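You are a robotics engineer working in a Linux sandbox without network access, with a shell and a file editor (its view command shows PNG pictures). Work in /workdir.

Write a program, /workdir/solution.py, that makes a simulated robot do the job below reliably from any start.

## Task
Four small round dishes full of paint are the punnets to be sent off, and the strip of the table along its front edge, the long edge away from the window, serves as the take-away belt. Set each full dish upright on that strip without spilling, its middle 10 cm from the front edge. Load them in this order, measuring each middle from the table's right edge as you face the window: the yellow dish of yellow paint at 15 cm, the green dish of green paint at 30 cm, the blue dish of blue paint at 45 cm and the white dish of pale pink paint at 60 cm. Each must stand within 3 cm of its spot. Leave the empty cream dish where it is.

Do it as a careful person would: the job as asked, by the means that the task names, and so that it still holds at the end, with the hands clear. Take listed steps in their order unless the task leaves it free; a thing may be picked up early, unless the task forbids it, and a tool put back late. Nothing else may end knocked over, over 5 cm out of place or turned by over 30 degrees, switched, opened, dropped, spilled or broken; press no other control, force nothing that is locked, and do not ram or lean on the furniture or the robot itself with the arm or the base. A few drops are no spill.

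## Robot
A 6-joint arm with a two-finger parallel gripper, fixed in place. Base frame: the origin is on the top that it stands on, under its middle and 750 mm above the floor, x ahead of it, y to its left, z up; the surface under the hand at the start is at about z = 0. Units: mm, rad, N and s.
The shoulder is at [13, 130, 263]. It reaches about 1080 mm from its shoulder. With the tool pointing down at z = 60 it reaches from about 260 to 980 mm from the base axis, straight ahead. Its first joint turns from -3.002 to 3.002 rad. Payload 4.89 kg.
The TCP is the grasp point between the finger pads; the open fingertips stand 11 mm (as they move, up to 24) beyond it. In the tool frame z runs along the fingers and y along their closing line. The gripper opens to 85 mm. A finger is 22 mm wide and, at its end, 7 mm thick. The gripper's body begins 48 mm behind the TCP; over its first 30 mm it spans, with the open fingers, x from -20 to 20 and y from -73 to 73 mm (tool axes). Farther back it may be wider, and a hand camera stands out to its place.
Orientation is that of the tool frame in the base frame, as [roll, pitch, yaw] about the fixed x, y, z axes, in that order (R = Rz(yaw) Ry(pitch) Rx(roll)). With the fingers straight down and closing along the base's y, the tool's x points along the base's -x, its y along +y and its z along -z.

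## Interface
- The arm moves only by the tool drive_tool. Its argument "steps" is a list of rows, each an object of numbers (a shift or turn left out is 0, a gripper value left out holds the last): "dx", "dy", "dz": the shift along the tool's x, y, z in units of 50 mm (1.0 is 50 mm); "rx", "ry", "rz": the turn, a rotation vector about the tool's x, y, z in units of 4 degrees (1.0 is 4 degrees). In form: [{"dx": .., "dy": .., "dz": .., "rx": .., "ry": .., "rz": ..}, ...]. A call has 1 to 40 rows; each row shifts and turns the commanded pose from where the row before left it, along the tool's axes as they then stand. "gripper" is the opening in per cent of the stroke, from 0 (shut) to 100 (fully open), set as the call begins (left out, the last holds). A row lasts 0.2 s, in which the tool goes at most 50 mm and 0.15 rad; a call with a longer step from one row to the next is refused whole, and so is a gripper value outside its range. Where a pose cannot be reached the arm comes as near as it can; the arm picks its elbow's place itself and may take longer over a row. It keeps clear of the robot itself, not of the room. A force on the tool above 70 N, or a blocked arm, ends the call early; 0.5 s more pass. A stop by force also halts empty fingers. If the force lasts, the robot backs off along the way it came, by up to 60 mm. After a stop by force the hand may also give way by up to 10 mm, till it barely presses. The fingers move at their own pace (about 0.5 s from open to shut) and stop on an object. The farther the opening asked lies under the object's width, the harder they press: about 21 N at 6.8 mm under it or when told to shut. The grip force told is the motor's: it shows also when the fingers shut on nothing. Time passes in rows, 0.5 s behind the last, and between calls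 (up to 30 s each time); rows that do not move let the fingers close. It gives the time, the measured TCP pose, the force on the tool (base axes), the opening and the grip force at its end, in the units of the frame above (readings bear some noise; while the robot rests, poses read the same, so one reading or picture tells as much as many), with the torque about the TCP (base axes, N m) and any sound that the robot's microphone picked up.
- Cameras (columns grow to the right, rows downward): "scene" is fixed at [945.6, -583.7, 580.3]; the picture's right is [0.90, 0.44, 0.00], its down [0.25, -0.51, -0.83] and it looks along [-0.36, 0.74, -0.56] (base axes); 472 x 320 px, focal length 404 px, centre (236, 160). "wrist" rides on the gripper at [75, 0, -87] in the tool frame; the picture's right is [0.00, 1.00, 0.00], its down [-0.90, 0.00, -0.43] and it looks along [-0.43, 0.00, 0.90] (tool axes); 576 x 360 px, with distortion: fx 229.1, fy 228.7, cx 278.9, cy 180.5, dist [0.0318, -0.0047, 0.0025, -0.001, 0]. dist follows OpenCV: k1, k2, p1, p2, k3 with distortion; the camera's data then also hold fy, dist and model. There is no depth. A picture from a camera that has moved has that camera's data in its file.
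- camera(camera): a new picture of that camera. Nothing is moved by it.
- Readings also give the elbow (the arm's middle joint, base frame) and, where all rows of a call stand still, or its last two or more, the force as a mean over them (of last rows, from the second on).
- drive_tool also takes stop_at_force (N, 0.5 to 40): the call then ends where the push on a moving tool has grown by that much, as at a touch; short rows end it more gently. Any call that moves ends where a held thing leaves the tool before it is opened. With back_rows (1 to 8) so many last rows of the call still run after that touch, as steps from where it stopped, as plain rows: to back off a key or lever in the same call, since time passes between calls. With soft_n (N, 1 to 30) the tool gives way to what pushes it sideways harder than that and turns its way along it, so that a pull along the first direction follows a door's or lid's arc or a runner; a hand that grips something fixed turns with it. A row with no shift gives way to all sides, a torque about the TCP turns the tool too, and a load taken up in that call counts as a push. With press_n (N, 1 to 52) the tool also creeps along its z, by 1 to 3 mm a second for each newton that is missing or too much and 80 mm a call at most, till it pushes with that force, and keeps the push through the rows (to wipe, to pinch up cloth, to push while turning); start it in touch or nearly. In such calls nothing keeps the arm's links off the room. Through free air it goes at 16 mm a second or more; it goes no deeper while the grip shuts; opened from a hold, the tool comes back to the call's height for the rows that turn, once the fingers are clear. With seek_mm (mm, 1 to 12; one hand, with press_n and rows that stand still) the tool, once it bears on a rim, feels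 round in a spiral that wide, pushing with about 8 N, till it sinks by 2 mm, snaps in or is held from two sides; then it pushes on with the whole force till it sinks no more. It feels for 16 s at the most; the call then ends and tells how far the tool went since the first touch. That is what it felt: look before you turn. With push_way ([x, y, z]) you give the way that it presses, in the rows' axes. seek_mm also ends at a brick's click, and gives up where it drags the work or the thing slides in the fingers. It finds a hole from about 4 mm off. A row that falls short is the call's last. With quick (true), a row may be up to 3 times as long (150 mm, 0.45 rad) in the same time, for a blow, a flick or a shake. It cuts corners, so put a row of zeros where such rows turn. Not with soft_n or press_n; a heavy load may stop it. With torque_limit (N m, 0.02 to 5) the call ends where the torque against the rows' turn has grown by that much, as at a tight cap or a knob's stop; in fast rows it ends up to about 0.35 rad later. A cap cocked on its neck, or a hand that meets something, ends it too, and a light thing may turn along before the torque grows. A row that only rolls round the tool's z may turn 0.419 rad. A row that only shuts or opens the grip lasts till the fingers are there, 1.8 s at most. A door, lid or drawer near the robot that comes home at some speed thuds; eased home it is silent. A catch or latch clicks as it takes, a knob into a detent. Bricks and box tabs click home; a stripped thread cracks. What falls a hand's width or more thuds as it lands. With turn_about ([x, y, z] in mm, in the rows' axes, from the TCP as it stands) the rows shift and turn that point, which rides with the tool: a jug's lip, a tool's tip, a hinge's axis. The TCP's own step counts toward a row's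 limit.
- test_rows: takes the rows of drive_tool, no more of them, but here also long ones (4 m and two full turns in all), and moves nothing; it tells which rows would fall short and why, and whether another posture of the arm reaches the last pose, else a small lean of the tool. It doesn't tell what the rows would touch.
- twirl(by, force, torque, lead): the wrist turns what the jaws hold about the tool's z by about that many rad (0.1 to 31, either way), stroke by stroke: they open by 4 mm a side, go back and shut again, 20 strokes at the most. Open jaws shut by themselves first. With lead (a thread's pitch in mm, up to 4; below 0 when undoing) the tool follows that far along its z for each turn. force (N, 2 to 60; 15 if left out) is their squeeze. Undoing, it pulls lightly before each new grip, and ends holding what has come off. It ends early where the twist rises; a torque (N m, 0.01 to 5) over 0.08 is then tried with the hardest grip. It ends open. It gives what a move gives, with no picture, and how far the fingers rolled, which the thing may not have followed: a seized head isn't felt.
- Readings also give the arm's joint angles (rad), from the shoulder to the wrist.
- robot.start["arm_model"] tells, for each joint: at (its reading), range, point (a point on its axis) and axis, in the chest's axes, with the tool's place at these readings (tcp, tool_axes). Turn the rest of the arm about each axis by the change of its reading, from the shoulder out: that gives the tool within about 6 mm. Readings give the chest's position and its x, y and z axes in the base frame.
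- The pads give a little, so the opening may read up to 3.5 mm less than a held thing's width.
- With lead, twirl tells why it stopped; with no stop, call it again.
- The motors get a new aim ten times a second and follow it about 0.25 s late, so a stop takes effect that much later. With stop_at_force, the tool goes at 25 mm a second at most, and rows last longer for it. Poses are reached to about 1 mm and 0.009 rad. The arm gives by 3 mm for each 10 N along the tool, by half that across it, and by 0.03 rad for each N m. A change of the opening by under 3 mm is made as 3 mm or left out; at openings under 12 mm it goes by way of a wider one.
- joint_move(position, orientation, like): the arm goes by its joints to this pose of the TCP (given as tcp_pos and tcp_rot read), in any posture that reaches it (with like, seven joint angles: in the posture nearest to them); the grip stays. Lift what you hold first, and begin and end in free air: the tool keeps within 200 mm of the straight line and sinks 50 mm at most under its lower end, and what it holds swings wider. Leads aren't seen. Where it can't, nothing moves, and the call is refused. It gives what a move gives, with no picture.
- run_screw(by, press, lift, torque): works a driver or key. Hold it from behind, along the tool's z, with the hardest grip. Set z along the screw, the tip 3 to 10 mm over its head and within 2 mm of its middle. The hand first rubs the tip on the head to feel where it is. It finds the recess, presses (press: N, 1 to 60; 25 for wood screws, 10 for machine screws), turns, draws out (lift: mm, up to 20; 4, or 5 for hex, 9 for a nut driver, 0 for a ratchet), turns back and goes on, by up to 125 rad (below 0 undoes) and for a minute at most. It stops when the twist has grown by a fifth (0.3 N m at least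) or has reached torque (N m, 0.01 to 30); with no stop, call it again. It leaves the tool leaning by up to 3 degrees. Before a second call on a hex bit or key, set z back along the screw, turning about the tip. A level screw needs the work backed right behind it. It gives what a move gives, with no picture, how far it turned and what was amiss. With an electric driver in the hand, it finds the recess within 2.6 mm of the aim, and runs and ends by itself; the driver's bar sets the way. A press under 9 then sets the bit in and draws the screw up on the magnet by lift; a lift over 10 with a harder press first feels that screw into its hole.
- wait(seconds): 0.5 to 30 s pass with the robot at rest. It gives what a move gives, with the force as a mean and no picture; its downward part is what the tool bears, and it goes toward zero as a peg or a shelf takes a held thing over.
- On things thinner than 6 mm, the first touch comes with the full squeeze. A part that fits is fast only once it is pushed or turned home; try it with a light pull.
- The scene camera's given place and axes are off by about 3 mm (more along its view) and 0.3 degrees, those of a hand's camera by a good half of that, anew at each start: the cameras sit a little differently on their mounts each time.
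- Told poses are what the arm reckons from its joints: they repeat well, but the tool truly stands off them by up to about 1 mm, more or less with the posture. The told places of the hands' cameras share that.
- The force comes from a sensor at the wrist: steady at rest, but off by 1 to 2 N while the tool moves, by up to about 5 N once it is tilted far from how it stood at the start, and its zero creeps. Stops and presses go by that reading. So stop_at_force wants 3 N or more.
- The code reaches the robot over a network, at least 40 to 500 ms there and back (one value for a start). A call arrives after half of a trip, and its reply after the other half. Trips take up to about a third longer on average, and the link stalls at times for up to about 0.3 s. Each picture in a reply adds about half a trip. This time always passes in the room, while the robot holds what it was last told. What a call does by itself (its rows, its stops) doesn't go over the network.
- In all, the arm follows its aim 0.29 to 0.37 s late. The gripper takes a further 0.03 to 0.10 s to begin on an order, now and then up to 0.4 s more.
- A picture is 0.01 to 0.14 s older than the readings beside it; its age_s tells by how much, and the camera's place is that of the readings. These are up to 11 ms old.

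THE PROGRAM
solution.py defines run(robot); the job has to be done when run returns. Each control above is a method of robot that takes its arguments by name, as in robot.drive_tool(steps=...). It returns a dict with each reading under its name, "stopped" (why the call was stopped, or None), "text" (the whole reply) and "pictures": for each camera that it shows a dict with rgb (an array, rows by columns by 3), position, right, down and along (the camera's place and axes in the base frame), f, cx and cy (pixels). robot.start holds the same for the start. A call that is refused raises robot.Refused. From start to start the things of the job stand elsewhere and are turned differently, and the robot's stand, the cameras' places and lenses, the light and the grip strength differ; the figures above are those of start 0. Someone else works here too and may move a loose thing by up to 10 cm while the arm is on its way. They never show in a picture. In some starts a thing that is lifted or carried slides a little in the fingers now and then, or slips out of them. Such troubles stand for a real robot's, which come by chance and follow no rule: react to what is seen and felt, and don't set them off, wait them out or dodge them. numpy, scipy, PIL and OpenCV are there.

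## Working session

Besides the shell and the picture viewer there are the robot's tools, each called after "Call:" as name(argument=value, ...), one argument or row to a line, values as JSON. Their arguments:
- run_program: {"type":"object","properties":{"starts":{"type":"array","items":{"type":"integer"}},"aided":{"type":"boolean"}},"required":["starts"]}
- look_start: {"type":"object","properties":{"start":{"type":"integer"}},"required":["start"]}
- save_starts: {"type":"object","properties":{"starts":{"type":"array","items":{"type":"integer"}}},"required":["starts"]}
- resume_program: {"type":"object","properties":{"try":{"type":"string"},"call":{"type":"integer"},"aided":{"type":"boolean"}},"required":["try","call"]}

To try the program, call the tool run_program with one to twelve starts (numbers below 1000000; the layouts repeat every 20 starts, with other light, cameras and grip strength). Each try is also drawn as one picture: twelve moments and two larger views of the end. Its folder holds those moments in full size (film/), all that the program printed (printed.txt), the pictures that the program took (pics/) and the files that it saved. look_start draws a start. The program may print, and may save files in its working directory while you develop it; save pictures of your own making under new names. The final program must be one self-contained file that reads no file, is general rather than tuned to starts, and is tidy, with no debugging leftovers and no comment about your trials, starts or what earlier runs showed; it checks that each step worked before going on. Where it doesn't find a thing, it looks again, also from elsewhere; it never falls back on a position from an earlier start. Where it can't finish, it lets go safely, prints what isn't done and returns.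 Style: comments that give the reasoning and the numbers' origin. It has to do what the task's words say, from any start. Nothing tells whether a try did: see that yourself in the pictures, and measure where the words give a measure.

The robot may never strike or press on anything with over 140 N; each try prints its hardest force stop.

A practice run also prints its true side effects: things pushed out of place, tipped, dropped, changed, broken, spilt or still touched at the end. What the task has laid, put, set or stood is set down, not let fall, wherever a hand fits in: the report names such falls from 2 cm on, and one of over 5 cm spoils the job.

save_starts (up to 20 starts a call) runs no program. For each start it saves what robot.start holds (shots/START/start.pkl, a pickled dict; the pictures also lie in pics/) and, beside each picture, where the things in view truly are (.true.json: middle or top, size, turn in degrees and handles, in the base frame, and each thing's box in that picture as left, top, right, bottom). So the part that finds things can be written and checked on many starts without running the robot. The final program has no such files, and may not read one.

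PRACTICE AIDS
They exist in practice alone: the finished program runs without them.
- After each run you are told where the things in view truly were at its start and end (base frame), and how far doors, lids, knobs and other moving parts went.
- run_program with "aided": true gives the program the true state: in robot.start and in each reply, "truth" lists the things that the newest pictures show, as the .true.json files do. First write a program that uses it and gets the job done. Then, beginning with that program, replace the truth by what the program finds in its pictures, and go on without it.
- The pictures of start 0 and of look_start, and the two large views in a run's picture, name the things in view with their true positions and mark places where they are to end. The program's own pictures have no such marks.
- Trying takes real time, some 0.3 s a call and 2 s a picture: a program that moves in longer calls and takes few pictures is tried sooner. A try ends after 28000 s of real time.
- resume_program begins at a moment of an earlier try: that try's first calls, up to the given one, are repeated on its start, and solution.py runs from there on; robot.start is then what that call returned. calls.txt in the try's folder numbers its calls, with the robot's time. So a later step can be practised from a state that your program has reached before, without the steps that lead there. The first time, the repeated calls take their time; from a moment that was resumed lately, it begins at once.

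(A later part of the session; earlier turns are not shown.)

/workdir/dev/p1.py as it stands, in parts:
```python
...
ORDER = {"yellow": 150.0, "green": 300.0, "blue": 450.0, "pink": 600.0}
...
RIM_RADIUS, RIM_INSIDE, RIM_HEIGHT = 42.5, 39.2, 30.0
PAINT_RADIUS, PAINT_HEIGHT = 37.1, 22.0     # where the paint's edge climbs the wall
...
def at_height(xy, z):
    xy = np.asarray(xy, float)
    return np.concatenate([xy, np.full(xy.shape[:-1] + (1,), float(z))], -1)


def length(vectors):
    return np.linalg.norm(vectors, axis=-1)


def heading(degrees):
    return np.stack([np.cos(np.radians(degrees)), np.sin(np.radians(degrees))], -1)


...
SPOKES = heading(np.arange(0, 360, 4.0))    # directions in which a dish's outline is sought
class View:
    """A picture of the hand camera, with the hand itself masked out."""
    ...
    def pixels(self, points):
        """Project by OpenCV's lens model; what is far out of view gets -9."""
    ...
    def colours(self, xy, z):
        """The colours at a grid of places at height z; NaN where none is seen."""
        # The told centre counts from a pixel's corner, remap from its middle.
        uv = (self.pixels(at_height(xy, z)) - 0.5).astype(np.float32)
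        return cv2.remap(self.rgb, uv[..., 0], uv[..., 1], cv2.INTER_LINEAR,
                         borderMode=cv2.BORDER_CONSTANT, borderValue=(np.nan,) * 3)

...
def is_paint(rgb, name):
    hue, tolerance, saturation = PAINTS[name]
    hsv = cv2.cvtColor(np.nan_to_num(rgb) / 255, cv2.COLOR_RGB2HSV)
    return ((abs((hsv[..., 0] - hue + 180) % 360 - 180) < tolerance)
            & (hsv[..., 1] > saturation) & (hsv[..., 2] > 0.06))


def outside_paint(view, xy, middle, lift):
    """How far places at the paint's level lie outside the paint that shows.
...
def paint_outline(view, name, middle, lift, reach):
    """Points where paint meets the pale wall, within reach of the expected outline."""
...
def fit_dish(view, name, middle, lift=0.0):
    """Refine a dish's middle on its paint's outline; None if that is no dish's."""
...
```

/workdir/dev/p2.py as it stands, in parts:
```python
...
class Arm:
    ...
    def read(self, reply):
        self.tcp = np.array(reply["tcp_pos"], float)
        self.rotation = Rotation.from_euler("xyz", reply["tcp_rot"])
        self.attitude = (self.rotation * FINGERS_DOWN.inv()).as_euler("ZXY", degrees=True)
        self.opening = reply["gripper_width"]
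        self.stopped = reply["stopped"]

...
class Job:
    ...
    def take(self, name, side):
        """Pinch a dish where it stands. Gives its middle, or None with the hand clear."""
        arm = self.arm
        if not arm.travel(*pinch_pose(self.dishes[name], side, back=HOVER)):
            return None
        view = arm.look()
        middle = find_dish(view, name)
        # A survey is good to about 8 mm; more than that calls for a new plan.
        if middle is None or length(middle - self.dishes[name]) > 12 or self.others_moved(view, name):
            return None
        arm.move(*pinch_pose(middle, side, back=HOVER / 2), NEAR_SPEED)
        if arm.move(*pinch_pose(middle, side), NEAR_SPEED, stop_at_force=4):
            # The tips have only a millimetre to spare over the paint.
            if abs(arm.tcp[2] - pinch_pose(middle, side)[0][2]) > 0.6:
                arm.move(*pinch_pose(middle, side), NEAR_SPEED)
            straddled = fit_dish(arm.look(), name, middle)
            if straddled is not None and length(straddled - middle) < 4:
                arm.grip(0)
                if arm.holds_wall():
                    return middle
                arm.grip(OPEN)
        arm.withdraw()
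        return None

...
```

```bash
cd /workdir && sed 's/array//g' runs/006_start2/log.txt | cut -c1-200 | head -90
```

```text
   look 0 [680.2 -49.7 399.6] w 15.9 []
survey 6.7 {'yellow': ([637.1,  44.4]), 'green': ([880.3,  59.6]), 'blue': ([752.8,  50.7]), 'pink': ([432. ,  24.8])}
   look 1 [752.6 -12.1 102. ] w 15.9 [([750.0, 50.0, 15.0], 0)]
   look 2 [753.2 113.1 102.1] w 15.9 [([750.0, 50.0, 15.0], 0)]
   look 3 [815.7  51.3 101.3] w 15.9 [([877.0, 59.0, 15.0], 0), ([750.0, 50.0, 15.0], 0)]
   look 4 [690.   51.3 102.2] w 15.9 [([633.0, 42.0, 15.0], 0), ([750.0, 50.0, 15.0], 0)]
calib [-0.4 -2.5  1.7]
   look 5 [679.7 -51.1 399.8] w 15.9 []
   look 6 [860.6 -48.3 299.9] w 15.9 []
spots {'yellow': ([920.2, -60. ]), 'green': ([770.2, -60. ]), 'blue': ([620.2, -60. ]), 'pink': ([470.2, -60.1])}
   look 7 [679.4 -50.7 400.2] w 15.9 []
survey 39.3 {'yellow': ([634. ,  44.5]), 'green': ([876.7,  59.1]), 'blue': ([749.8,  50.6]), 'pink': ([429.8,  24.6])}
plan yellow ([[634.0, 44.0], [665.0, -20.0], [720.0, -60.0], [920.0, -60.0]], 180)
   look 8 [580.4  45.   73.9] w 15.9 [([633.0, 42.0, 15.0], 0)]
   look 9 [587.8  41.   44.5] w 15.9 [([633.0, 42.0, 15.0], 0)]
take ('yellow', 180) [632.4  41.3] [587.7  41.   44.5] 4.8 [-0.3, -0.6, 0.5]
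   look 10 [587.4  41.6  54.1] w 4.8 [([632.0, 42.0, 25.0], 2)]
   hang None [-0.6, 0.3, -1.8]
carry False
   look 11 [679.6 -49.9 400.3] w 15.9 []
survey 62.4 {'yellow': ([633.7,  41. ]), 'green': ([876.6,  59.2]), 'blue': ([749.5,  50.5]), 'pink': ([429.7,  24.9])}
plan yellow ([[634.0, 41.0], [665.0, -20.0], [720.0, -60.0], [920.0, -60.0]], 180)
   look 12 [580.   40.4  73.8] w 15.9 [([632.0, 42.0, 15.0], 0)]
   look 13 [586.7  41.7  44.6] w 15.9 [([632.0, 42.0, 15.0], 0)]
take ('yellow', 180) None [577.7  42.2  73.4] 15.9 [0.3, 0.1, -0.5]
   look 14 [679.5 -49.2 400.6] w 15.9 []
survey 76.9 {'yellow': ([631.1,  41.3]), 'green': ([876.7,  59.4]), 'blue': ([749.7,  50.7]), 'pink': ([429.8,  24.6])}
plan yellow ([[631.0, 41.0], [670.0, -25.0], [725.0, -60.0], [920.0, -60.0]], 120)
   look 15 [604.4  88.2  73.3] w 15.9 [([632.0, 42.0, 15.0], 0)]
   look 16 [609.1  81.1  45. ] w 15.9 [([632.0, 42.0, 15.0], 0)]
take ('yellow', 120) [631.8  43.1] [609.1  81.3  45.1] 4.4 [1.2, 1.1, 1.0]
   look 17 [609.1  82.   53.8] w 4.4 [([632.0, 44.0, 24.0], 1)]
   hang [0.  2.3] [1.1, 0.3, -1.5]
   look 18 [648.2  13.7  54. ] w 4.4 [([671.0, -24.0, 24.0], 1)]
   hang [0.1 1.6] [0.4, 0.8, -1.4]
   look 19 [702.4 -20.6  54.1] w 4.4 [([725.0, -59.0, 25.0], 1), ([750.0, 50.0, 15.0], 0)]
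   hang [0.3 1.2] [0.5, 0.1, -0.6]
   look 20 [767.8 -21.5  54.3] w 4.4 [([791.0, -59.0, 25.0], 1), ([750.0, 50.0, 15.0], 0)]
   hang [0.1 1.7] [0.5, 0.5, -1.1]
   look 21 [832.8 -20.6  54.5] w 4.4 [([855.0, -59.0, 24.0], 1)]
   hang [-0.   1.1] [0.9, 0.6, -0.9]
   look 22 [897.8 -21.7  52.9] w 4.4 [([921.0, -60.0, 23.0], 0), ([877.0, 59.0, 15.0], 0)]
   hang [-0.2  3.2] [0.5, 0.3, -0.8]
carry True
   look 23 [679.6 -50.7 399.8] w 15.9 []
survey 117.2 {'yellow': ([921. , -59.2]), 'green': ([876.9,  59.5]), 'blue': ([750. ,  50.6]), 'pink': ([429.9,  25.1])}
plan green ([[877.0, 60.0], [810.0, -40.0], [770.0, -60.0]], 195)
   look 24 [825.4  45.7  73.4] w 15.9 [([877.0, 59.0, 15.0], 0), ([750.0, 50.0, 15.0], 0)]
   look 25 [834.2  46.7  44.6] w 15.9 [([877.0, 59.0, 15.0], 0), ([750.0, 50.0, 15.0], 0)]
take ('green', 195) [876.9  58.5] [834.2  46.7  44.7] 5.2 [-0.5, -0.5, 0.1]
   look 26 [833.5  47.   54.1] w 5.2 [([876.0, 59.0, 24.0], 1), ([750.0, 50.0, 15.0], 0)]
   hang [-0.4 -0.3] [-0.6, -0.3, -1.9]
   look 27 [800.3  -2.   53.7] w 5.2 [([843.0, 10.0, 24.0], 1), ([750.0, 50.0, 15.0], 0)]
   hang [-0.2 -0.6] [-0.3, -0.2, -1.4]
   look 28 [766.1 -52.2  54. ] w 5.2 [([809.0, -40.0, 25.0], 1)]
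   hang [ 0.2 -0.7] [-0.5, 0.2, -1.4]
   look 29 [726.8 -71.4  54. ] w 5.2 [([770.0, -60.0, 24.0], 0)]
   hang [-0.9 -0.8] [-0.5, -0.1, -1.5]
carry True
   look 30 [680.4 -50.  400.4] w 15.9 [([769.0, -59.0, 15.0], 0)]
survey 148.6 {'yellow': ([920.3, -58.4]), 'green': ([769.3, -58.9]), 'blue': ([749.3,  50.6]), 'pink': ([429.8,  24.3])}
plan blue ([[749.0, 51.0], [705.0, 30.0], [620.0, -60.0]], 240)
   look 31 [722.4   4.   74.1] w 15.9 [([769.0, -59.0, 15.0], 0), ([750.0, 50.0, 15.0], 0)]
   look 32 [727.7  10.7  44.4] w 15.9 [([769.0, -59.0, 15.0], 0), ([750.0, 50.0, 15.0], 0)]
take ('blue', 240) [749.9  49.2] [727.6  10.7  44.4] 4.8 [-1.7, -0.7, -0.6]
   look 33 [727.3  11.   53.5] w 4.8 [([769.0, -59.0, 15.0], 0), ([749.0, 50.0, 25.0], 2)]
   hang [-0.5  0.2] [-1.7, -0.5, -2.3]
   look 34 [683.   -9.3  54. ] w 4.8 [([704.0, 30.0, 26.0], 1)]
   hang [-0.1  0.5] [-1.1, -0.6, -1.8]
   look 35 [640.  -54.1  53.5] w 4.8 [([662.0, -15.0, 25.0], 1)]
   hang [-0.2  0. ] [-0.9, -0.4, -2.0]
   look 36 [598.3 -99.7  53.6] w 4.4 [([621.0, -60.0, 22.0], 2)]
   hang [-2.  -0.6] [-1.0, -0.3, -1.8]
carry True
   !! 173.6 [598.3, -99.6, 47.0] [-1.1, -0.8, 0.0] 4.4 ["stopped in row 12: the force on the tool changed by as much as was asked; the commanded pose now lies on the row's line, as far along as the to
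   look 37 [679.7 -50.6 400. ] w 15.9 [([769.0, -59.0, 15.0], 0), ([621.0, -60.0, 15.0], 0)]
survey 181.8 {'yellow': ([920.3, -58.1]), 'green': ([769.5, -58.7]), 'blue': ([621.6, -59.3]), 'pink': ([430. ,  24.8])}
plan pink ([[430.0, 25.0], [470.0, -60.0]], 0)
   look 38 [483.4  24.5  73.5] w 15.9 [([429.0, 24.0, 15.0], 0)]
   look 39 [474.   24.7  44.8] w 15.9 [([429.0, 24.0, 15.0], 0)]
take ('pink', 0) [429.5  24.3] [474.   24.7  44.8] 4.8 [0.5, -0.2, 0.3]
   look 40 [474.4  24.4  54.4] w 4.8 [([429.0, 24.0, 26.0], 3)]
   hang [-0.8  1. ] [0.1, -0.4, -1.5]
   look 41 [495.3 -17.8  53. ] w 4.8 [([450.0, -17.0, 24.0], 2)]
   hang [0.5 1.7] [-0.2, 0.1, -1.1]
   !! 198.7 [513.8, -57.6, 54.4] [0.2, -0.1, 0.2] 0.0 ['stopped in row 7: the held thing left the tool; the commanded pose is now the measured one']
carry False
   look 42 [680.6 -50.1 399.4] w 15.9 [([769.0, -59.0, 15.0], 0), ([621.0, -60.0, 15.0], 0)]
survey 206.3 {'yellow': ([920.3, -58. ]), 'green': ([769.5, -58.7]), 'blue': ([621.6, -59.3]), 'pink': ([460.1, -33.2])}
plan pink ([[460.0, -33.0], [470.0, -60.0]], 0)
```

```bash
cd /workdir && sed 's/array//g' runs/006_start8/log.txt | cut -c1-200 | head -90
```

```text
   look 0 [680.3 -49.4 400.5] w 15.6 []
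survey 6.7 {'yellow': ([601.9,  31.3]), 'green': ([908.3,  51.5]), 'blue': ([748. ,  51.8]), 'pink': ([435.8,  45.4])}
   look 1 [748.1 -10.5 102.6] w 15.6 [([750.0, 50.0, 15.0], 0)]
   look 2 [747.2 114.6 102.1] w 15.6 [([750.0, 50.0, 15.0], 0)]
   look 3 [811.2  52.3 102.7] w 15.6 [([750.0, 50.0, 15.0], 0)]
   look 4 [685.6  51.5 101.3] w 15.6 [([603.0, 28.0, 15.0], 0), ([750.0, 50.0, 15.0], 0)]
calib [-2.4  1.7  0.6]
   look 5 [681.1 -49.2 399.4] w 15.6 []
   look 6 [859.6 -50.5 299.6] w 15.6 []
spots {'yellow': ([919.5, -61.1]), 'green': ([769.5, -61.2]), 'blue': ([619.5, -61.2]), 'pink': ([469.5, -61.3])}
   look 7 [680.  -49.6 399.5] w 15.6 []
survey 38.5 {'yellow': ([603.9,  29.2]), 'green': ([909.4,  49.4]), 'blue': ([749.3,  49.6]), 'pink': ([437.6,  43.1])}
plan yellow ([[604.0, 29.0], [710.0, -55.0], [790.0, -60.0], [920.0, -61.0]], 165)
   look 8 [551.4  43.1  73.3] w 15.6 [([603.0, 28.0, 15.0], 0)]
   look 9 [559.6  37.4  44.8] w 15.6 [([603.0, 28.0, 15.0], 0)]
take ('yellow', 165) [603.3  27. ] [559.6  37.5  44.7] 4.8 [-1.5, 1.4, 0.4]
   look 10 [560.7  39.2  54.4] w 4.8 [([604.0, 29.0, 25.0], 1)]
   hang [0.5 0.6] [-0.7, 1.6, -1.8]
   look 11 [613.4  -2.8  53.9] w 4.8 [([657.0, -13.0, 25.0], 1)]
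   hang [1.5 0.4] [-1.4, 1.3, -1.4]
   look 12 [666.3 -43.4  54.1] w 4.8 [([709.0, -54.0, 25.0], 1)]
   hang [0.9 0.4] [-1.8, 1.3, -1.2]
   look 13 [706.7 -45.5  53.2] w 4.8 [([750.0, -56.0, 24.0], 1)]
   hang [0.9 1. ] [-2.1, 1.4, -1.2]
   look 14 [746.4 -48.6  54.8] w 4.8 [([790.0, -59.0, 25.0], 1)]
   hang [ 1.8 -0. ] [-2.1, 1.2, -1.0]
   look 15 [812.1 -49.   53.8] w 4.8 [([855.0, -59.0, 24.0], 1)]
   hang [-3.7 -1.3] [-1.9, 0.9, -1.6]
carry False
   look 16 [680.1 -49.8 399.9] w 16.1 []
survey 74.8 {'yellow': ([854.1, -58.6]), 'green': ([909.4,  49.4]), 'blue': ([749.5,  49.6]), 'pink': ([437.9,  42.8])}
plan yellow ([[854.0, -59.0], [920.0, -61.0]], 180)
   look 17 [800.2 -58.9  73.1] w 16.1 [([855.0, -59.0, 15.0], 0)]
   look 18 [809.4 -61.4  44.6] w 16.1 [([855.0, -59.0, 15.0], 0)]
take ('yellow', 180) [854.6 -61.5] [809.4 -61.4  44.7] 5.3 [-0.7, 0.5, 1.1]
   look 19 [810.5 -61.1  54.1] w 5.3 [([855.0, -61.0, 25.0], 2)]
   hang [-0.6 -2.5] [-1.4, 0.7, -1.6]
   look 20 [874.1 -61.4  53.4] w 5.3 [([919.0, -61.0, 24.0], 2)]
   hang [-0.9 -1.5] [-1.2, 0.7, -1.1]
carry True
   look 21 [679.  -48.6 398.7] w 16.1 []
survey 101.1 {'yellow': ([918.4, -60.1]), 'green': ([909.6,  49.3]), 'blue': ([749.6,  49.5]), 'pink': ([438.3,  43.1])}
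plan green ([[910.0, 49.0], [865.0, 35.0], [795.0, -55.0], [770.0, -61.0]], 195)
   look 22 [858.   34.8  73.5] w 16.1 [([910.0, 50.0, 15.0], 0)]
   look 23 [866.9  36.6  45. ] w 16.1 [([910.0, 50.0, 15.0], 0)]
take ('green', 195) [909.9  48.5] [866.8  36.5  45.1] 4.4 [-1.8, 0.1, 0.4]
   look 24 [866.5  36.7  53.4] w 4.4 [([910.0, 48.0, 24.0], 2)]
   hang [-0.2 -1.5] [-1.0, 0.7, -1.1]
   look 25 [821.7  24.1  54.2] w 4.4 [([865.0, 36.0, 25.0], 2), ([750.0, 50.0, 15.0], 0)]
   hang [-0.  -1.3] [-0.5, 0.6, -0.8]
   look 26 [786.9 -21.9  53.6] w 4.4 [([830.0, -10.0, 24.0], 2), ([750.0, 50.0, 15.0], 0)]
   hang [ 0.1 -1.7] [-1.0, 0.8, -0.5]
   look 27 [751.1 -66.6  53.4] w 4.4 [([794.0, -55.0, 24.0], 2)]
   hang [-0.3 -2. ] [-1.3, 0.7, -1.1]
   look 28 [726.2 -72.7  54.3] w 4.4 [([770.0, -61.0, 25.0], 2)]
   hang [ 0.6 -1.7] [-0.4, 1.3, -1.3]
carry True
   look 29 [680.8 -50.9 399.4] w 16.1 [([770.0, -61.0, 15.0], 0)]
survey 133.8 {'yellow': ([917.7, -60.6]), 'green': ([768.9, -61.3]), 'blue': ([749.3,  49.2]), 'pink': ([437.7,  43.1])}
plan blue ([[749.0, 49.0], [695.0, 20.0], [620.0, -61.0]], 105)
   look 30 [734.9 101.3  74.2] w 16.1 [([750.0, 50.0, 15.0], 0)]
   look 31 [738.5  92.8  45.3] w 16.1 [([750.0, 50.0, 15.0], 0)]
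take ('blue', 105) [750.5  49.3] [738.5  92.8  45.3] 5.3 [-0.8, 1.3, 0.3]
   look 32 [739.1  92.2  53.5] w 5.3 [([751.0, 49.0, 23.0], 1)]
   hang [-0.2 -0.1] [-0.5, 1.2, -2.0]
   look 33 [682.9  64.   53. ] w 5.5 [([696.0, 22.0, 18.0], 6)]
   hang None [0.0, 1.9, -0.4]
carry False
   !! 153.8 [683.1, 64.1, 47.9] [-0.4, 1.4, 0.5] 5.3 ["stopped in row 11: the force on the tool changed by as much as was asked; the commanded pose now lies on the row's line, as far along as the tool
   look 34 [680.9 -51.2 399.6] w 16.1 [([770.0, -61.0, 15.0], 0), ([696.0, 20.0, 15.0], 0)]
survey 163.9 {'yellow': ([918. , -59.7]), 'green': ([769.2, -61.1]), 'blue': ([696. ,  19.4]), 'pink': ([438. ,  43.2])}
plan blue ([[696.0, 19.0], [620.0, -61.0]], 105)
   look 35 [681.7  71.4  73. ] w 16.1 [([696.0, 20.0, 15.0], 0)]
   look 36 [684.9  63.7  44.4] w 16.1 [([696.0, 20.0, 15.0], 0)]
take ('blue', 105) [696.5  20.6] [684.9  63.8  44.4] 5.3 [-0.9, 1.4, 0.0]
   look 37 [685.   63.6  53.7] w 5.3 [([696.0, 21.0, 25.0], 1)]
   hang [-0.2 -0.7] [-0.5, 1.9, -1.4]
   look 38 [647.2  23.4  54. ] w 5.3 [([658.0, -19.0, 25.0], 1)]
   hang [ 0.6 -0.9] [-0.1, 1.6, -1.5]
   look 39 [607.2 -17.5  53.8] w 5.3 [([619.0, -61.0, 24.0], 1)]
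   hang [-0.1 -1.1] [-0.8, 1.5, -1.4]
carry True
   look 40 [680.4 -51.1 399.3] w 16.1 [([619.0, -62.0, 15.0], 0)]
survey 196.8 {'yellow': ([917.8, -59.9]), 'green': ([769.3, -61.1]), 'blue': ([618.9, -62.1]), 'pink': ([438. ,  43.2])}
plan pink ([[438.0, 43.0], [470.0, -61.0]], 0)
   look 41 [491.7  43.5  74. ] w 16.1 [([438.0, 43.0, 15.0], 0)]
   look 42 [483.4  42.3  44.7] w 16.1 [([438.0, 43.0, 15.0], 0)]
take ('pink', 0) [438.4  42. ] [483.4  42.4  44.7] 5.3 [1.5, -0.3, 0.1]
   look 43 [482.8  41.6  53.8] w 5.3 [([438.0, 42.0, 25.0], 1)]
   hang [-0.8 -1.3] [0.4, -0.5, -2.1]
```

View /workdir/runs/006_start2/film.png

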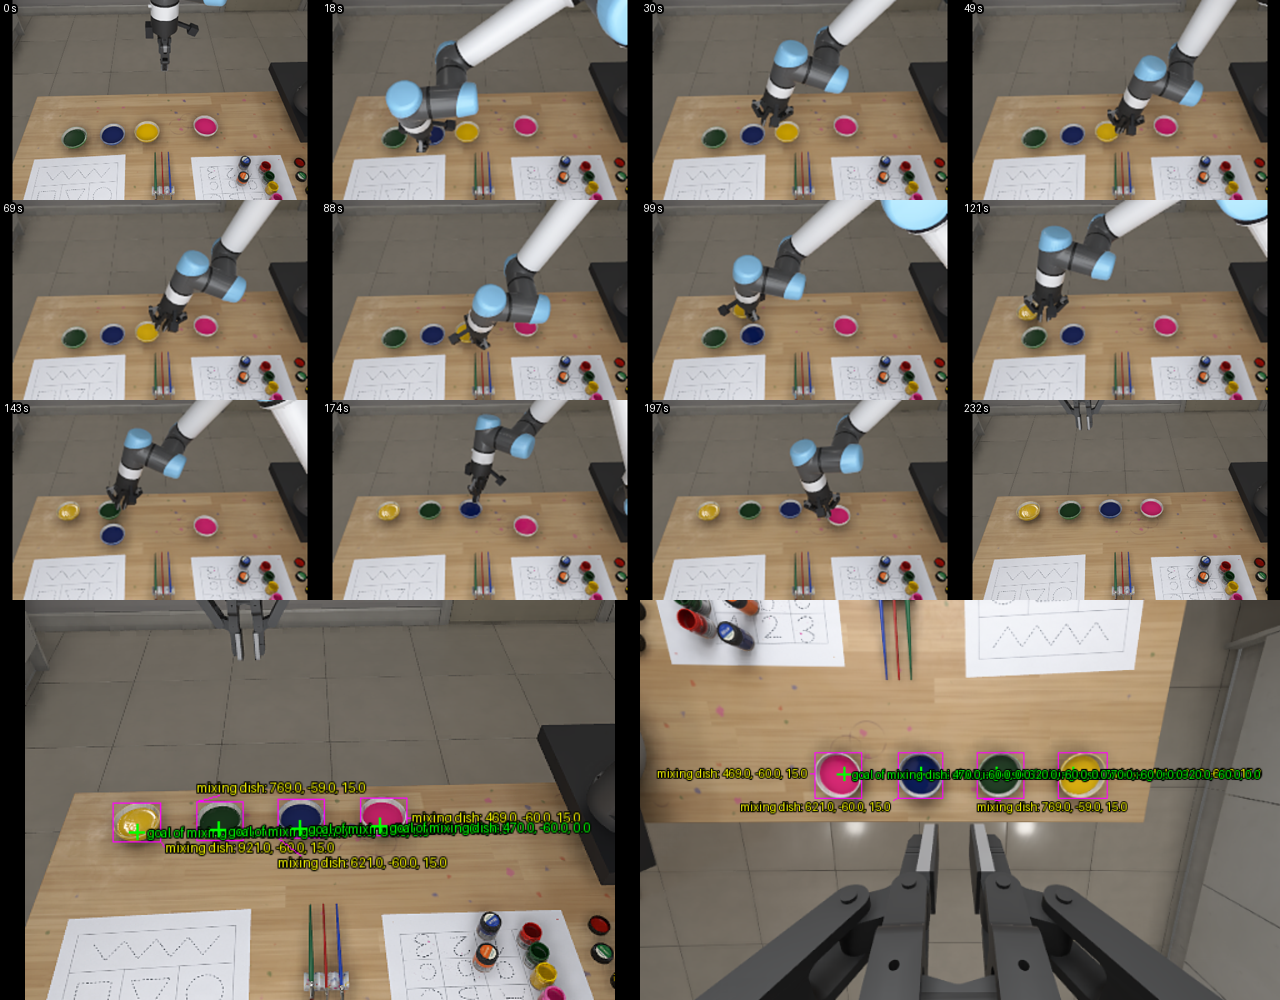

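```bash
cd /workdir && cat > dev/show.py <<'EOF'
import sys,pickle,numpy as np,cv2
exec(open('/workdir/dev/p1.py').read())
def load(run,n):
    args,truth=pickle.load(open(f'/workdir/runs/{run}/v{n:03d}.pkl','rb'))
    return View(*args),truth,args
def panel(run,n,name,lift):
    v,truth,args=load(run,n)
    tcp=args[1]
    ds=[t for t in truth if t['name']=='mixing dish']
    t=min(ds,key=lambda t:length(np.array(t['centre'][:2])-tcp[:2]))
    m=np.array(t['centre'][:2])
    img=np.array(args[0]['rgb']).copy()
    S=2
    img=cv2.resize(img,None,fx=S,fy=S,interpolation=cv2.INTER_CUBIC)
    pts=paint_outline(v,name,m,lift,9)
    for p in v.pixels(at_height(pts,PAINT_HEIGHT+lift)): cv2.circle(img,tuple(int(x) for x in p*S),2,(255,0,0),-1)
    e=m+PAINT_RADIUS*SPOKES; e-=SPOKES*outside_paint(v,e,m,lift)[:,None]
    for p in v.pixels(at_height(e,PAINT_HEIGHT+lift)): cv2.circle(img,tuple(int(x) for x in p*S),1,(0,0,255),-1)
    f=fit_dish(v,name,m,lift)
    print(run,n,t['centre'],len(pts),None if f is None else f-m)
    c=v.pixels(at_height(m,PAINT_HEIGHT+lift))*S
    x0=int(np.clip(c[0]-250,0,img.shape[1]-500));y0=int(np.clip(c[1]-220,0,img.shape[0]-440))
    return img[y0:y0+440,x0:x0+500]
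if __name__=='__main__':
    ps=[]
    for a in sys.argv[1:]:
        run,n,name,lift=a.split(':'); ps.append(panel(run,int(n),name,float(lift)))
    while len(ps)%3: ps.append(np.zeros_like(ps[0]))
    out=np.vstack([np.hstack(ps[i:i+3]) for i in range(0,len(ps),3)])
    cv2.imwrite('/workdir/dev/show.png',out[...,::-1])
EOF
python dev/show.py 006_start2:10:yellow:9 006_start2:13:yellow:0 006_start2:22:yellow:9 006_start8:14:yellow:9 006_start8:15:yellow:9 006_start8:19:yellow:9
```

```text
006_start2 10 [632.0, 42.0, 25.0] 50 None
006_start2 13 [632.0, 42.0, 15.0] 52 None
006_start2 22 [921.0, -60.0, 23.0] 58 [-0.95985852  2.65933878]
006_start8 14 [790.0, -59.0, 25.0] 60 [ 1.48474234 -1.24209858]
006_start8 15 [855.0, -59.0, 24.0] 60 [-3.30784376 -2.9687125 ]
006_start8 19 [855.0, -61.0, 25.0] 56 [-0.2437705 -2.6136703]
```

View /workdir/dev/show.png

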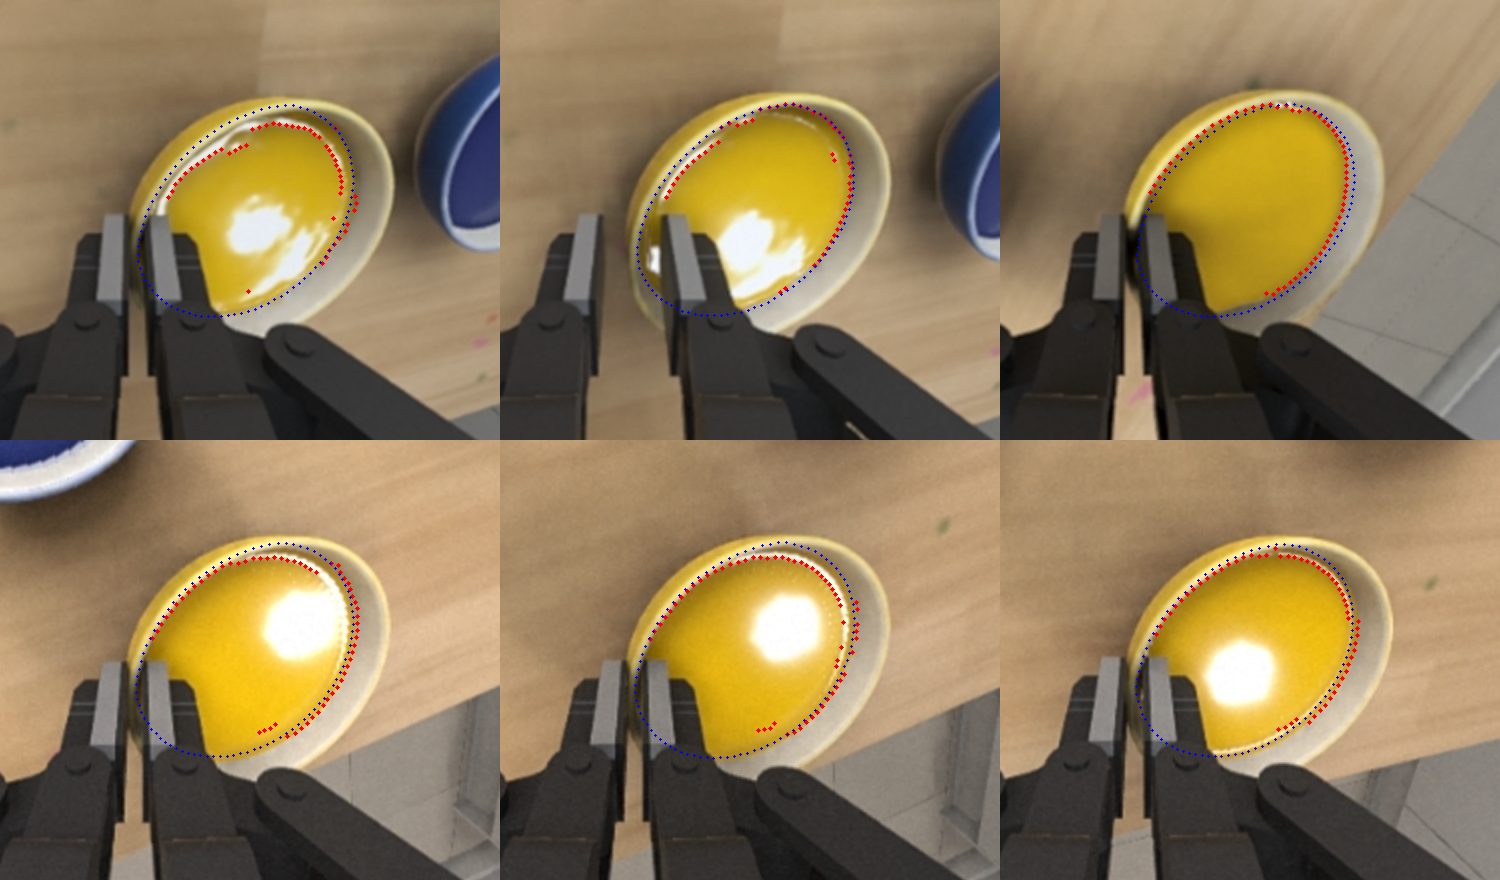

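```bash
cd /workdir && cat > dev/data.py <<'EOF'
import glob,pickle,numpy as np,cv2,re,os
exec(open('/workdir/dev/p1.py').read())
def cases(pattern='/workdir/runs/00[5-9]_start*'):
    out=[]
    for run in sorted(glob.glob(pattern)):
        files=sorted(glob.glob(run+'/v*.pkl'))
        if not files: continue
        me=pickle.load(open(files[-1],'rb'))[0][4]
        for f in files:
            args,truth=pickle.load(open(f,'rb'))
            args=args[:4]+(me,)
            v=None
            for t in truth or []:
                if t['name']!='mixing dish': continue
                v=v or View(*args)
                m=np.array(t['centre'][:2]); lift=t['centre'][2]-15
                if length(m-v.eye[:2])>220 and v.eye[2]<250: continue
                g=m+np.stack(np.meshgrid(np.arange(-24,25,3.),np.arange(-24,25,3.)),-1)
                rgb=v.colours(g,22+lift)
                sc={n:is_paint(rgb,n).mean() for n in ORDER}
                n=max(sc,key=sc.get)
                if sc[n]<0.2: continue
                own=length(m-args[1][:2])<70
                kind='far' if v.eye[2]>250 else 'other' if not own else 'held' if lift>1 else 'straddle' if args[1][2]<50 else 'hover'
                out.append(dict(f=f,view=v,name=n,m=m,lift=lift,tilt=t['tilt'],kind=kind))
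    return out
def report(cs,fit,noise=3,worst=8):
    rng=np.random.default_rng(0); rows=[]
    for c in cs:
        L=9.0 if c['kind']=='held' else 0.0
        r=fit(c['view'],c['name'],c['m']+rng.uniform(-noise,noise,2),L)
        c['err']=None if r is None else r-c['m']
    for kind in ('far','other','hover','straddle','held'):
        line=f'{kind:9s}'
        for n in ORDER:
            s=[c for c in cs if c['kind']==kind and c['name']==n and c['tilt']<4]
            e=np.array([length(c['err']) for c in s if c['err'] is not None])
            if len(s): line+=f' | {n} n={len(s)} none={len(s)-len(e)} '+(f'med={np.median(e):.1f} max={e.max():.1f}' if len(e) else '')
        print(line)
    bad=sorted([c for c in cs if c['kind'] in('hover','straddle','held')],key=lambda c:-(99 if c['err'] is None else length(c['err'])))[:worst]
    for c in bad: print('  ',c['f'][14:],c['name'],c['kind'],c['lift'],c['tilt'],None if c['err'] is None else c['err'].round(1))
if __name__=='__main__':
    cs=cases(); print(len(cs)); report(cs,fit_dish)
EOF
python dev/data.py
```

```text
763
far       | yellow n=74 none=2 med=2.4 max=5.5 | green n=74 none=0 med=1.1 max=3.3 | blue n=74 none=0 med=1.0 max=3.7 | pink n=65 none=0 med=1.3 max=5.0
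other     | yellow n=14 none=4 med=0.8 max=2.2 | green n=33 none=14 med=1.0 max=1.7 | blue n=132 none=42 med=0.9 max=3.0 | pink n=15 none=5 med=0.9 max=1.4
hover     | yellow n=34 none=0 med=0.8 max=2.9 | green n=9 none=0 med=0.6 max=1.6 | blue n=24 none=0 med=0.8 max=2.0 | pink n=11 none=0 med=0.6 max=2.3
straddle  | yellow n=13 none=1 med=1.4 max=2.7 | green n=8 none=0 med=1.0 max=1.5 | blue n=11 none=0 med=1.2 max=2.3 | pink n=9 none=0 med=0.6 max=2.6
held      | yellow n=57 none=1 med=1.5 max=5.4 | green n=45 none=0 med=1.0 max=3.0 | blue n=35 none=0 med=1.3 max=5.9 | pink n=25 none=0 med=1.1 max=2.4
   006_start2/v010.pkl yellow held 10.0 2 None
   006_start2/v013.pkl yellow straddle 0.0 0 None
   006_start8/v033.pkl blue held 3.0 6 None
   005_start0/v037.pkl blue held 6.0 1 [-5.4 -2.4]
   005_start0/v015.pkl yellow held 6.0 1 [-5.3  1. ]
   006_start8/v015.pkl yellow held 9.0 1 [-3.3 -2.9]
   005_start18/v015.pkl yellow held 9.0 1 [-4.2 -0.8]
   005_start0/v011.pkl yellow held 9.0 1 [-2.5 -1.8]
```

```bash
cd /workdir && cat > dev/fit2.py <<'EOF'
exec(open('/workdir/dev/data.py').read().split("if __name__")[0])
STEP=0.5
ACROSS=np.arange(-12,12.01,STEP)
P=dict(w=2.0,capp=0.5,capr=0.3,wr=1.0)
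def steps_across(view,outline,z):
    """Colours just inside and just outside of places on lines across an outline."""
    places=outline[:,None]+ACROSS[:,None]*SPOKES[:,None]
    w=P['w']
    offs=np.arange(0.25,w,0.5)
    return [np.mean([view.colours(places+s*o*SPOKES[:,None],z) for o in offs],0) for s in (-1,1)]
def evidence(view,name,middle,lift):
    paint=middle+PAINT_RADIUS*SPOKES
    paint-=SPOKES*outside_paint(view,paint,middle,lift)[:,None]
    a,b=steps_across(view,paint,PAINT_HEIGHT+lift)
    ep=np.nan_to_num(np.log((b.min(-1)+20)/(a.min(-1)+20))).clip(0)*is_paint(a,name)
    a,b=steps_across(view,middle+RIM_RADIUS*SPOKES,RIM_HEIGHT+lift)
    er=np.nan_to_num(length(np.log((a+20)/(b+20))))
    return ep,er
def fit2(view,name,middle,lift=0.0):
    for reach in (8,2):
        ep,er=evidence(view,name,middle,lift)
        e=ep/(ep+P['capp'])+P['wr']*er/(er+P['capr'])
        span=np.linspace(-reach,reach,17)
        shifts=np.stack(np.meshgrid(span,span),-1).reshape(-1,2)
        idx=np.rint((shifts@SPOKES.T-ACROSS[0])/STEP).astype(int)
        votes=e[np.arange(len(SPOKES)),idx]
        best=votes.sum(1).argmax()
        middle=middle+shifts[best]
    fit2.support=(ep[np.arange(len(SPOKES)),idx[best]]>0.15).mean()
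    return middle
if __name__=='__main__':
    cs=cases()
    for p in (dict(),dict(wr=0),dict(wr=2),dict(w=1.5),dict(w=1.0),dict(w=3),dict(capp=0.2,capr=0.2)):
        P.update(dict(w=2.0,capp=0.5,capr=0.3,wr=1.0)); P.update(p); print(P)
        report(cs,fit2,worst=4)
EOF
time python dev/fit2.py
```

```text
{'w': 2.0, 'capp': 0.5, 'capr': 0.3, 'wr': 1.0}
far       | yellow n=74 none=0 med=1.8 max=4.0 | green n=74 none=0 med=2.6 max=4.4 | blue n=74 none=0 med=2.4 max=4.0 | pink n=65 none=0 med=1.1 max=4.2
other     | yellow n=14 none=0 med=1.6 max=5.1 | green n=33 none=0 med=0.9 max=1.9 | blue n=132 none=0 med=1.0 max=5.5 | pink n=15 none=0 med=0.9 max=2.4
hover     | yellow n=34 none=0 med=0.8 max=3.6 | green n=9 none=0 med=2.4 max=3.4 | blue n=24 none=0 med=1.2 max=3.6 | pink n=11 none=0 med=0.6 max=3.0
straddle  | yellow n=13 none=0 med=2.6 max=4.1 | green n=8 none=0 med=2.6 max=3.3 | blue n=11 none=0 med=1.4 max=3.4 | pink n=9 none=0 med=0.6 max=3.5
held      | yellow n=57 none=0 med=1.5 max=6.8 | green n=45 none=0 med=2.1 max=3.6 | blue n=35 none=0 med=1.9 max=7.2 | pink n=25 none=0 med=1.3 max=4.2
   006_start8/v033.pkl blue held 3.0 6 [-4.9  6.3]
   005_start0/v037.pkl blue held 6.0 1 [-6.4 -3.3]
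   005_start0/v015.pkl yellow held 6.0 1 [-6.8  0.8]
   006_start8/v043.pkl pink held 10.0 1 [ 0.  -4.2]
{'w': 2.0, 'capp': 0.5, 'capr': 0.3, 'wr': 0}
far       | yellow n=74 none=0 med=2.8 max=6.2 | green n=74 none=0 med=3.2 max=6.4 | blue n=74 none=0 med=3.2 max=6.8 | pink n=65 none=0 med=1.2 max=4.2
other     | yellow n=14 none=0 med=1.4 max=4.4 | green n=33 none=0 med=1.2 max=2.0 | blue n=132 none=0 med=1.2 max=11.0 | pink n=15 none=0 med=0.6 max=2.2
hover     | yellow n=34 none=0 med=0.8 max=3.9 | green n=9 none=0 med=2.1 max=3.2 | blue n=24 none=0 med=1.7 max=3.8 | pink n=11 none=0 med=0.8 max=1.7
straddle  | yellow n=13 none=0 med=3.0 max=6.1 | green n=8 none=0 med=2.5 max=3.3 | blue n=11 none=0 med=1.4 max=3.5 | pink n=9 none=0 med=0.8 max=1.4
held      | yellow n=57 none=0 med=1.9 max=7.6 | green n=45 none=0 med=2.2 max=3.6 | blue n=35 none=0 med=1.8 max=8.1 | pink n=25 none=0 med=1.2 max=1.7
   006_start8/v033.pkl blue held 3.0 6 [-6.9  8.3]
   005_start0/v037.pkl blue held 6.0 1 [-7.7 -2.5]
   005_start0/v015.pkl yellow held 6.0 1 [-7.3  2.3]
   006_start2/v010.pkl yellow held 10.0 2 [-2.9 -6. ]
{'w': 2.0, 'capp': 0.5, 'capr': 0.3, 'wr': 2}
far       | yellow n=74 none=0 med=1.7 max=4.5 | green n=74 none=0 med=2.4 max=5.3 | blue n=74 none=0 med=2.2 max=4.0 | pink n=65 none=0 med=1.1 max=4.2
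other     | yellow n=14 none=0 med=1.2 max=3.9 | green n=33 none=0 med=1.0 max=2.2 | blue n=132 none=0 med=1.0 max=6.3 | pink n=15 none=0 med=0.9 max=1.9
hover     | yellow n=34 none=0 med=0.7 max=3.5 | green n=9 none=0 med=2.2 max=3.5 | blue n=24 none=0 med=1.3 max=3.9 | pink n=11 none=0 med=0.7 max=3.0
straddle  | yellow n=13 none=0 med=1.0 max=3.3 | green n=8 none=0 med=2.9 max=3.9 | blue n=11 none=0 med=2.1 max=3.4 | pink n=9 none=0 med=1.1 max=3.5
held      | yellow n=57 none=0 med=1.2 max=6.4 | green n=45 none=0 med=2.2 max=4.1 | blue n=35 none=0 med=1.9 max=5.2 | pink n=25 none=0 med=1.5 max=5.0
   006_start8/v033.pkl blue held 3.0 6 [-4.9  6.3]
   005_start0/v015.pkl yellow held 6.0 1 [-6.3  1.3]
   006_start15/v029.pkl blue held 11.0 1 [ 1.9 -4.9]
   006_start8/v044.pkl pink held 10.0 1 [-0.9 -4.9]
{'w': 1.5, 'capp': 0.5, 'capr': 0.3, 'wr': 1.0}
far       | yellow n=74 none=0 med=1.9 max=4.3 | green n=74 none=0 med=2.4 max=5.1 | blue n=74 none=0 med=2.4 max=3.9 | pink n=65 none=0 med=1.2 max=3.7
other     | yellow n=14 none=0 med=1.5 max=4.8 | green n=33 none=0 med=1.1 max=1.9 | blue n=132 none=0 med=1.1 max=6.3 | pink n=15 none=0 med=0.9 max=1.9
hover     | yellow n=34 none=0 med=0.7 max=3.5 | green n=9 none=0 med=2.2 max=3.4 | blue n=24 none=0 med=1.3 max=2.5 | pink n=11 none=0 med=0.7 max=3.2
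straddle  | yellow n=13 none=0 med=1.2 max=3.3 | green n=8 none=0 med=2.4 max=3.2 | blue n=11 none=0 med=1.7 max=3.4 | pink n=9 none=0 med=0.6 max=3.8
held      | yellow n=57 none=0 med=1.1 max=7.5 | green n=45 none=0 med=2.1 max=3.7 | blue n=35 none=0 med=1.9 max=7.2 | pink n=25 none=0 med=1.3 max=3.4
   006_start8/v033.pkl blue held 3.0 6 [-4.9  6.3]
   005_start0/v015.pkl yellow held 6.0 1 [-7.3  1.8]
   005_start0/v037.pkl blue held 6.0 1 [-6.4 -3.3]
   006_start7/v031.pkl blue held 10.0 1 [-3.6 -1.4]
{'w': 1.0, 'capp': 0.5, 'capr': 0.3, 'wr': 1.0}
far       | yellow n=74 none=0 med=1.6 max=4.2 | green n=74 none=0 med=2.3 max=5.2 | blue n=74 none=0 med=2.5 max=6.8 | pink n=65 none=0 med=1.2 max=4.2
other     | yellow n=14 none=0 med=1.7 max=4.8 | green n=33 none=0 med=0.9 max=2.5 | blue n=132 none=0 med=1.0 max=3.5 | pink n=15 none=0 med=0.8 max=1.9
hover     | yellow n=34 none=0 med=0.8 max=3.2 | green n=9 none=0 med=1.2 max=3.1 | blue n=24 none=0 med=1.3 max=2.8 | pink n=11 none=0 med=0.7 max=3.2
straddle  | yellow n=13 none=0 med=0.7 max=1.9 | green n=8 none=0 med=1.8 max=3.4 | blue n=11 none=0 med=1.4 max=3.1 | pink n=9 none=0 med=0.6 max=3.8
held      | yellow n=57 none=0 med=1.0 max=6.8 | green n=45 none=0 med=2.0 max=3.8 | blue n=35 none=0 med=1.5 max=5.3 | pink n=25 none=0 med=1.3 max=3.6
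   006_start8/v033.pkl blue held 3.0 6 [-4.9  6.3]
   005_start0/v015.pkl yellow held 6.0 1 [-6.5  2.1]
   005_start0/v037.pkl blue held 6.0 1 [-4.7 -2.5]
   006_start3/v033.pkl pink straddle 0.0 0 [3.1 2.2]
{'w': 3, 'capp': 0.5, 'capr': 0.3, 'wr': 1.0}
far       | yellow n=74 none=0 med=1.8 max=4.0 | green n=74 none=0 med=2.7 max=5.2 | blue n=74 none=0 med=1.8 max=3.5 | pink n=65 none=0 med=1.2 max=4.1
other     | yellow n=14 none=0 med=1.7 max=5.2 | green n=33 none=0 med=0.9 max=2.3 | blue n=132 none=0 med=0.9 max=5.7 | pink n=15 none=0 med=1.0 max=5.0
hover     | yellow n=34 none=0 med=0.7 max=3.6 | green n=9 none=0 med=1.6 max=3.5 | blue n=24 none=0 med=1.0 max=3.0 | pink n=11 none=0 med=0.7 max=1.8
straddle  | yellow n=13 none=0 med=1.3 max=4.5 | green n=8 none=0 med=2.8 max=3.3 | blue n=11 none=0 med=2.0 max=3.7 | pink n=9 none=0 med=0.8 max=3.1
held      | yellow n=57 none=0 med=2.0 max=7.1 | green n=45 none=0 med=2.2 max=3.3 | blue n=35 none=0 med=2.1 max=7.3 | pink n=25 none=0 med=1.5 max=3.9
   006_start8/v033.pkl blue held 3.0 6 [-6.2  7.1]
   005_start0/v037.pkl blue held 6.0 1 [-6.4 -3.5]
   005_start0/v015.pkl yellow held 6.0 1 [-7.   1.1]
   006_start8/v015.pkl yellow held 9.0 1 [-3.8 -3.6]
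{'w': 2.0, 'capp': 0.2, 'capr': 0.2, 'wr': 1.0}
far       | yellow n=74 none=0 med=1.9 max=4.0 | green n=74 none=0 med=2.7 max=4.2 | blue n=74 none=0 med=2.5 max=4.1 | pink n=65 none=0 med=1.1 max=4.2
other     | yellow n=14 none=0 med=1.7 max=4.3 | green n=33 none=0 med=1.1 max=2.1 | blue n=132 none=0 med=1.0 max=5.6 | pink n=15 none=0 med=1.0 max=2.4
hover     | yellow n=34 none=0 med=0.7 max=4.0 | green n=9 none=0 med=2.3 max=3.4 | blue n=24 none=0 med=1.3 max=3.6 | pink n=11 none=0 med=0.7 max=3.0
straddle  | yellow n=13 none=0 med=2.7 max=5.7 | green n=8 none=0 med=2.6 max=3.3 | blue n=11 none=0 med=1.9 max=3.5 | pink n=9 none=0 med=0.6 max=3.5
held      | yellow n=57 none=0 med=1.7 max=6.8 | green n=45 none=0 med=2.2 max=3.6 | blue n=35 none=0 med=1.9 max=7.2 | pink n=25 none=0 med=1.4 max=3.2
   006_start8/v033.pkl blue held 3.0 6 [-6.2  8.1]
   005_start0/v037.pkl blue held 6.0 1 [-6.4 -3.3]
   005_start0/v015.pkl yellow held 6.0 1 [-6.8  0.8]
   006_start2/v013.pkl yellow straddle 0.0 0 [-4.4 -3.7]
real	0m50.913s
user	0m50.560s
sys	0m0.504s
```

```bash
cd /workdir && cat > dev/polar.py <<'EOF'
exec(open('/workdir/dev/data.py').read().split("if __name__")[0])
cs=cases()
rows=[]
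R=np.arange(26,50,0.25); S=heading(np.arange(0,360,1.0))
for n in ORDER:
    sel=[c for c in cs if c['name']==n and c['kind']=='held' and c['tilt']<3]
    sel=[sel[i] for i in np.linspace(0,len(sel)-1,6).astype(int)]
    if n=='yellow': sel[0]=[c for c in cs if '006_start2/v010' in c['f']][0]; sel[1]=[c for c in cs if '006_start8/v015' in c['f']][0]
    col=[]
    for c in sel:
        v=c['view']; d=v.eye[:2]-c['m']; a0=np.degrees(np.arctan2(d[1],d[0]))
        S=heading(np.arange(0,360,1.0)+a0-90)
        im=np.nan_to_num(v.colours(c['m']+R[:,None,None]*S[None],30+c['lift']))
        im[np.abs(R-42.5)<0.1,::8]=(255,0,0); im[np.abs(R-39.25)<0.1,::8]=(255,0,0)
        col.append(im[::-1]); col.append(np.zeros((4,360,3)))
    rows.append(np.vstack(col))
out=np.hstack(rows).astype(np.uint8)
cv2.imwrite('/workdir/dev/show.png',cv2.resize(out,None,fx=1.1,fy=1.5)[...,::-1])
EOF
python dev/polar.py
```

```text
(no output)
```

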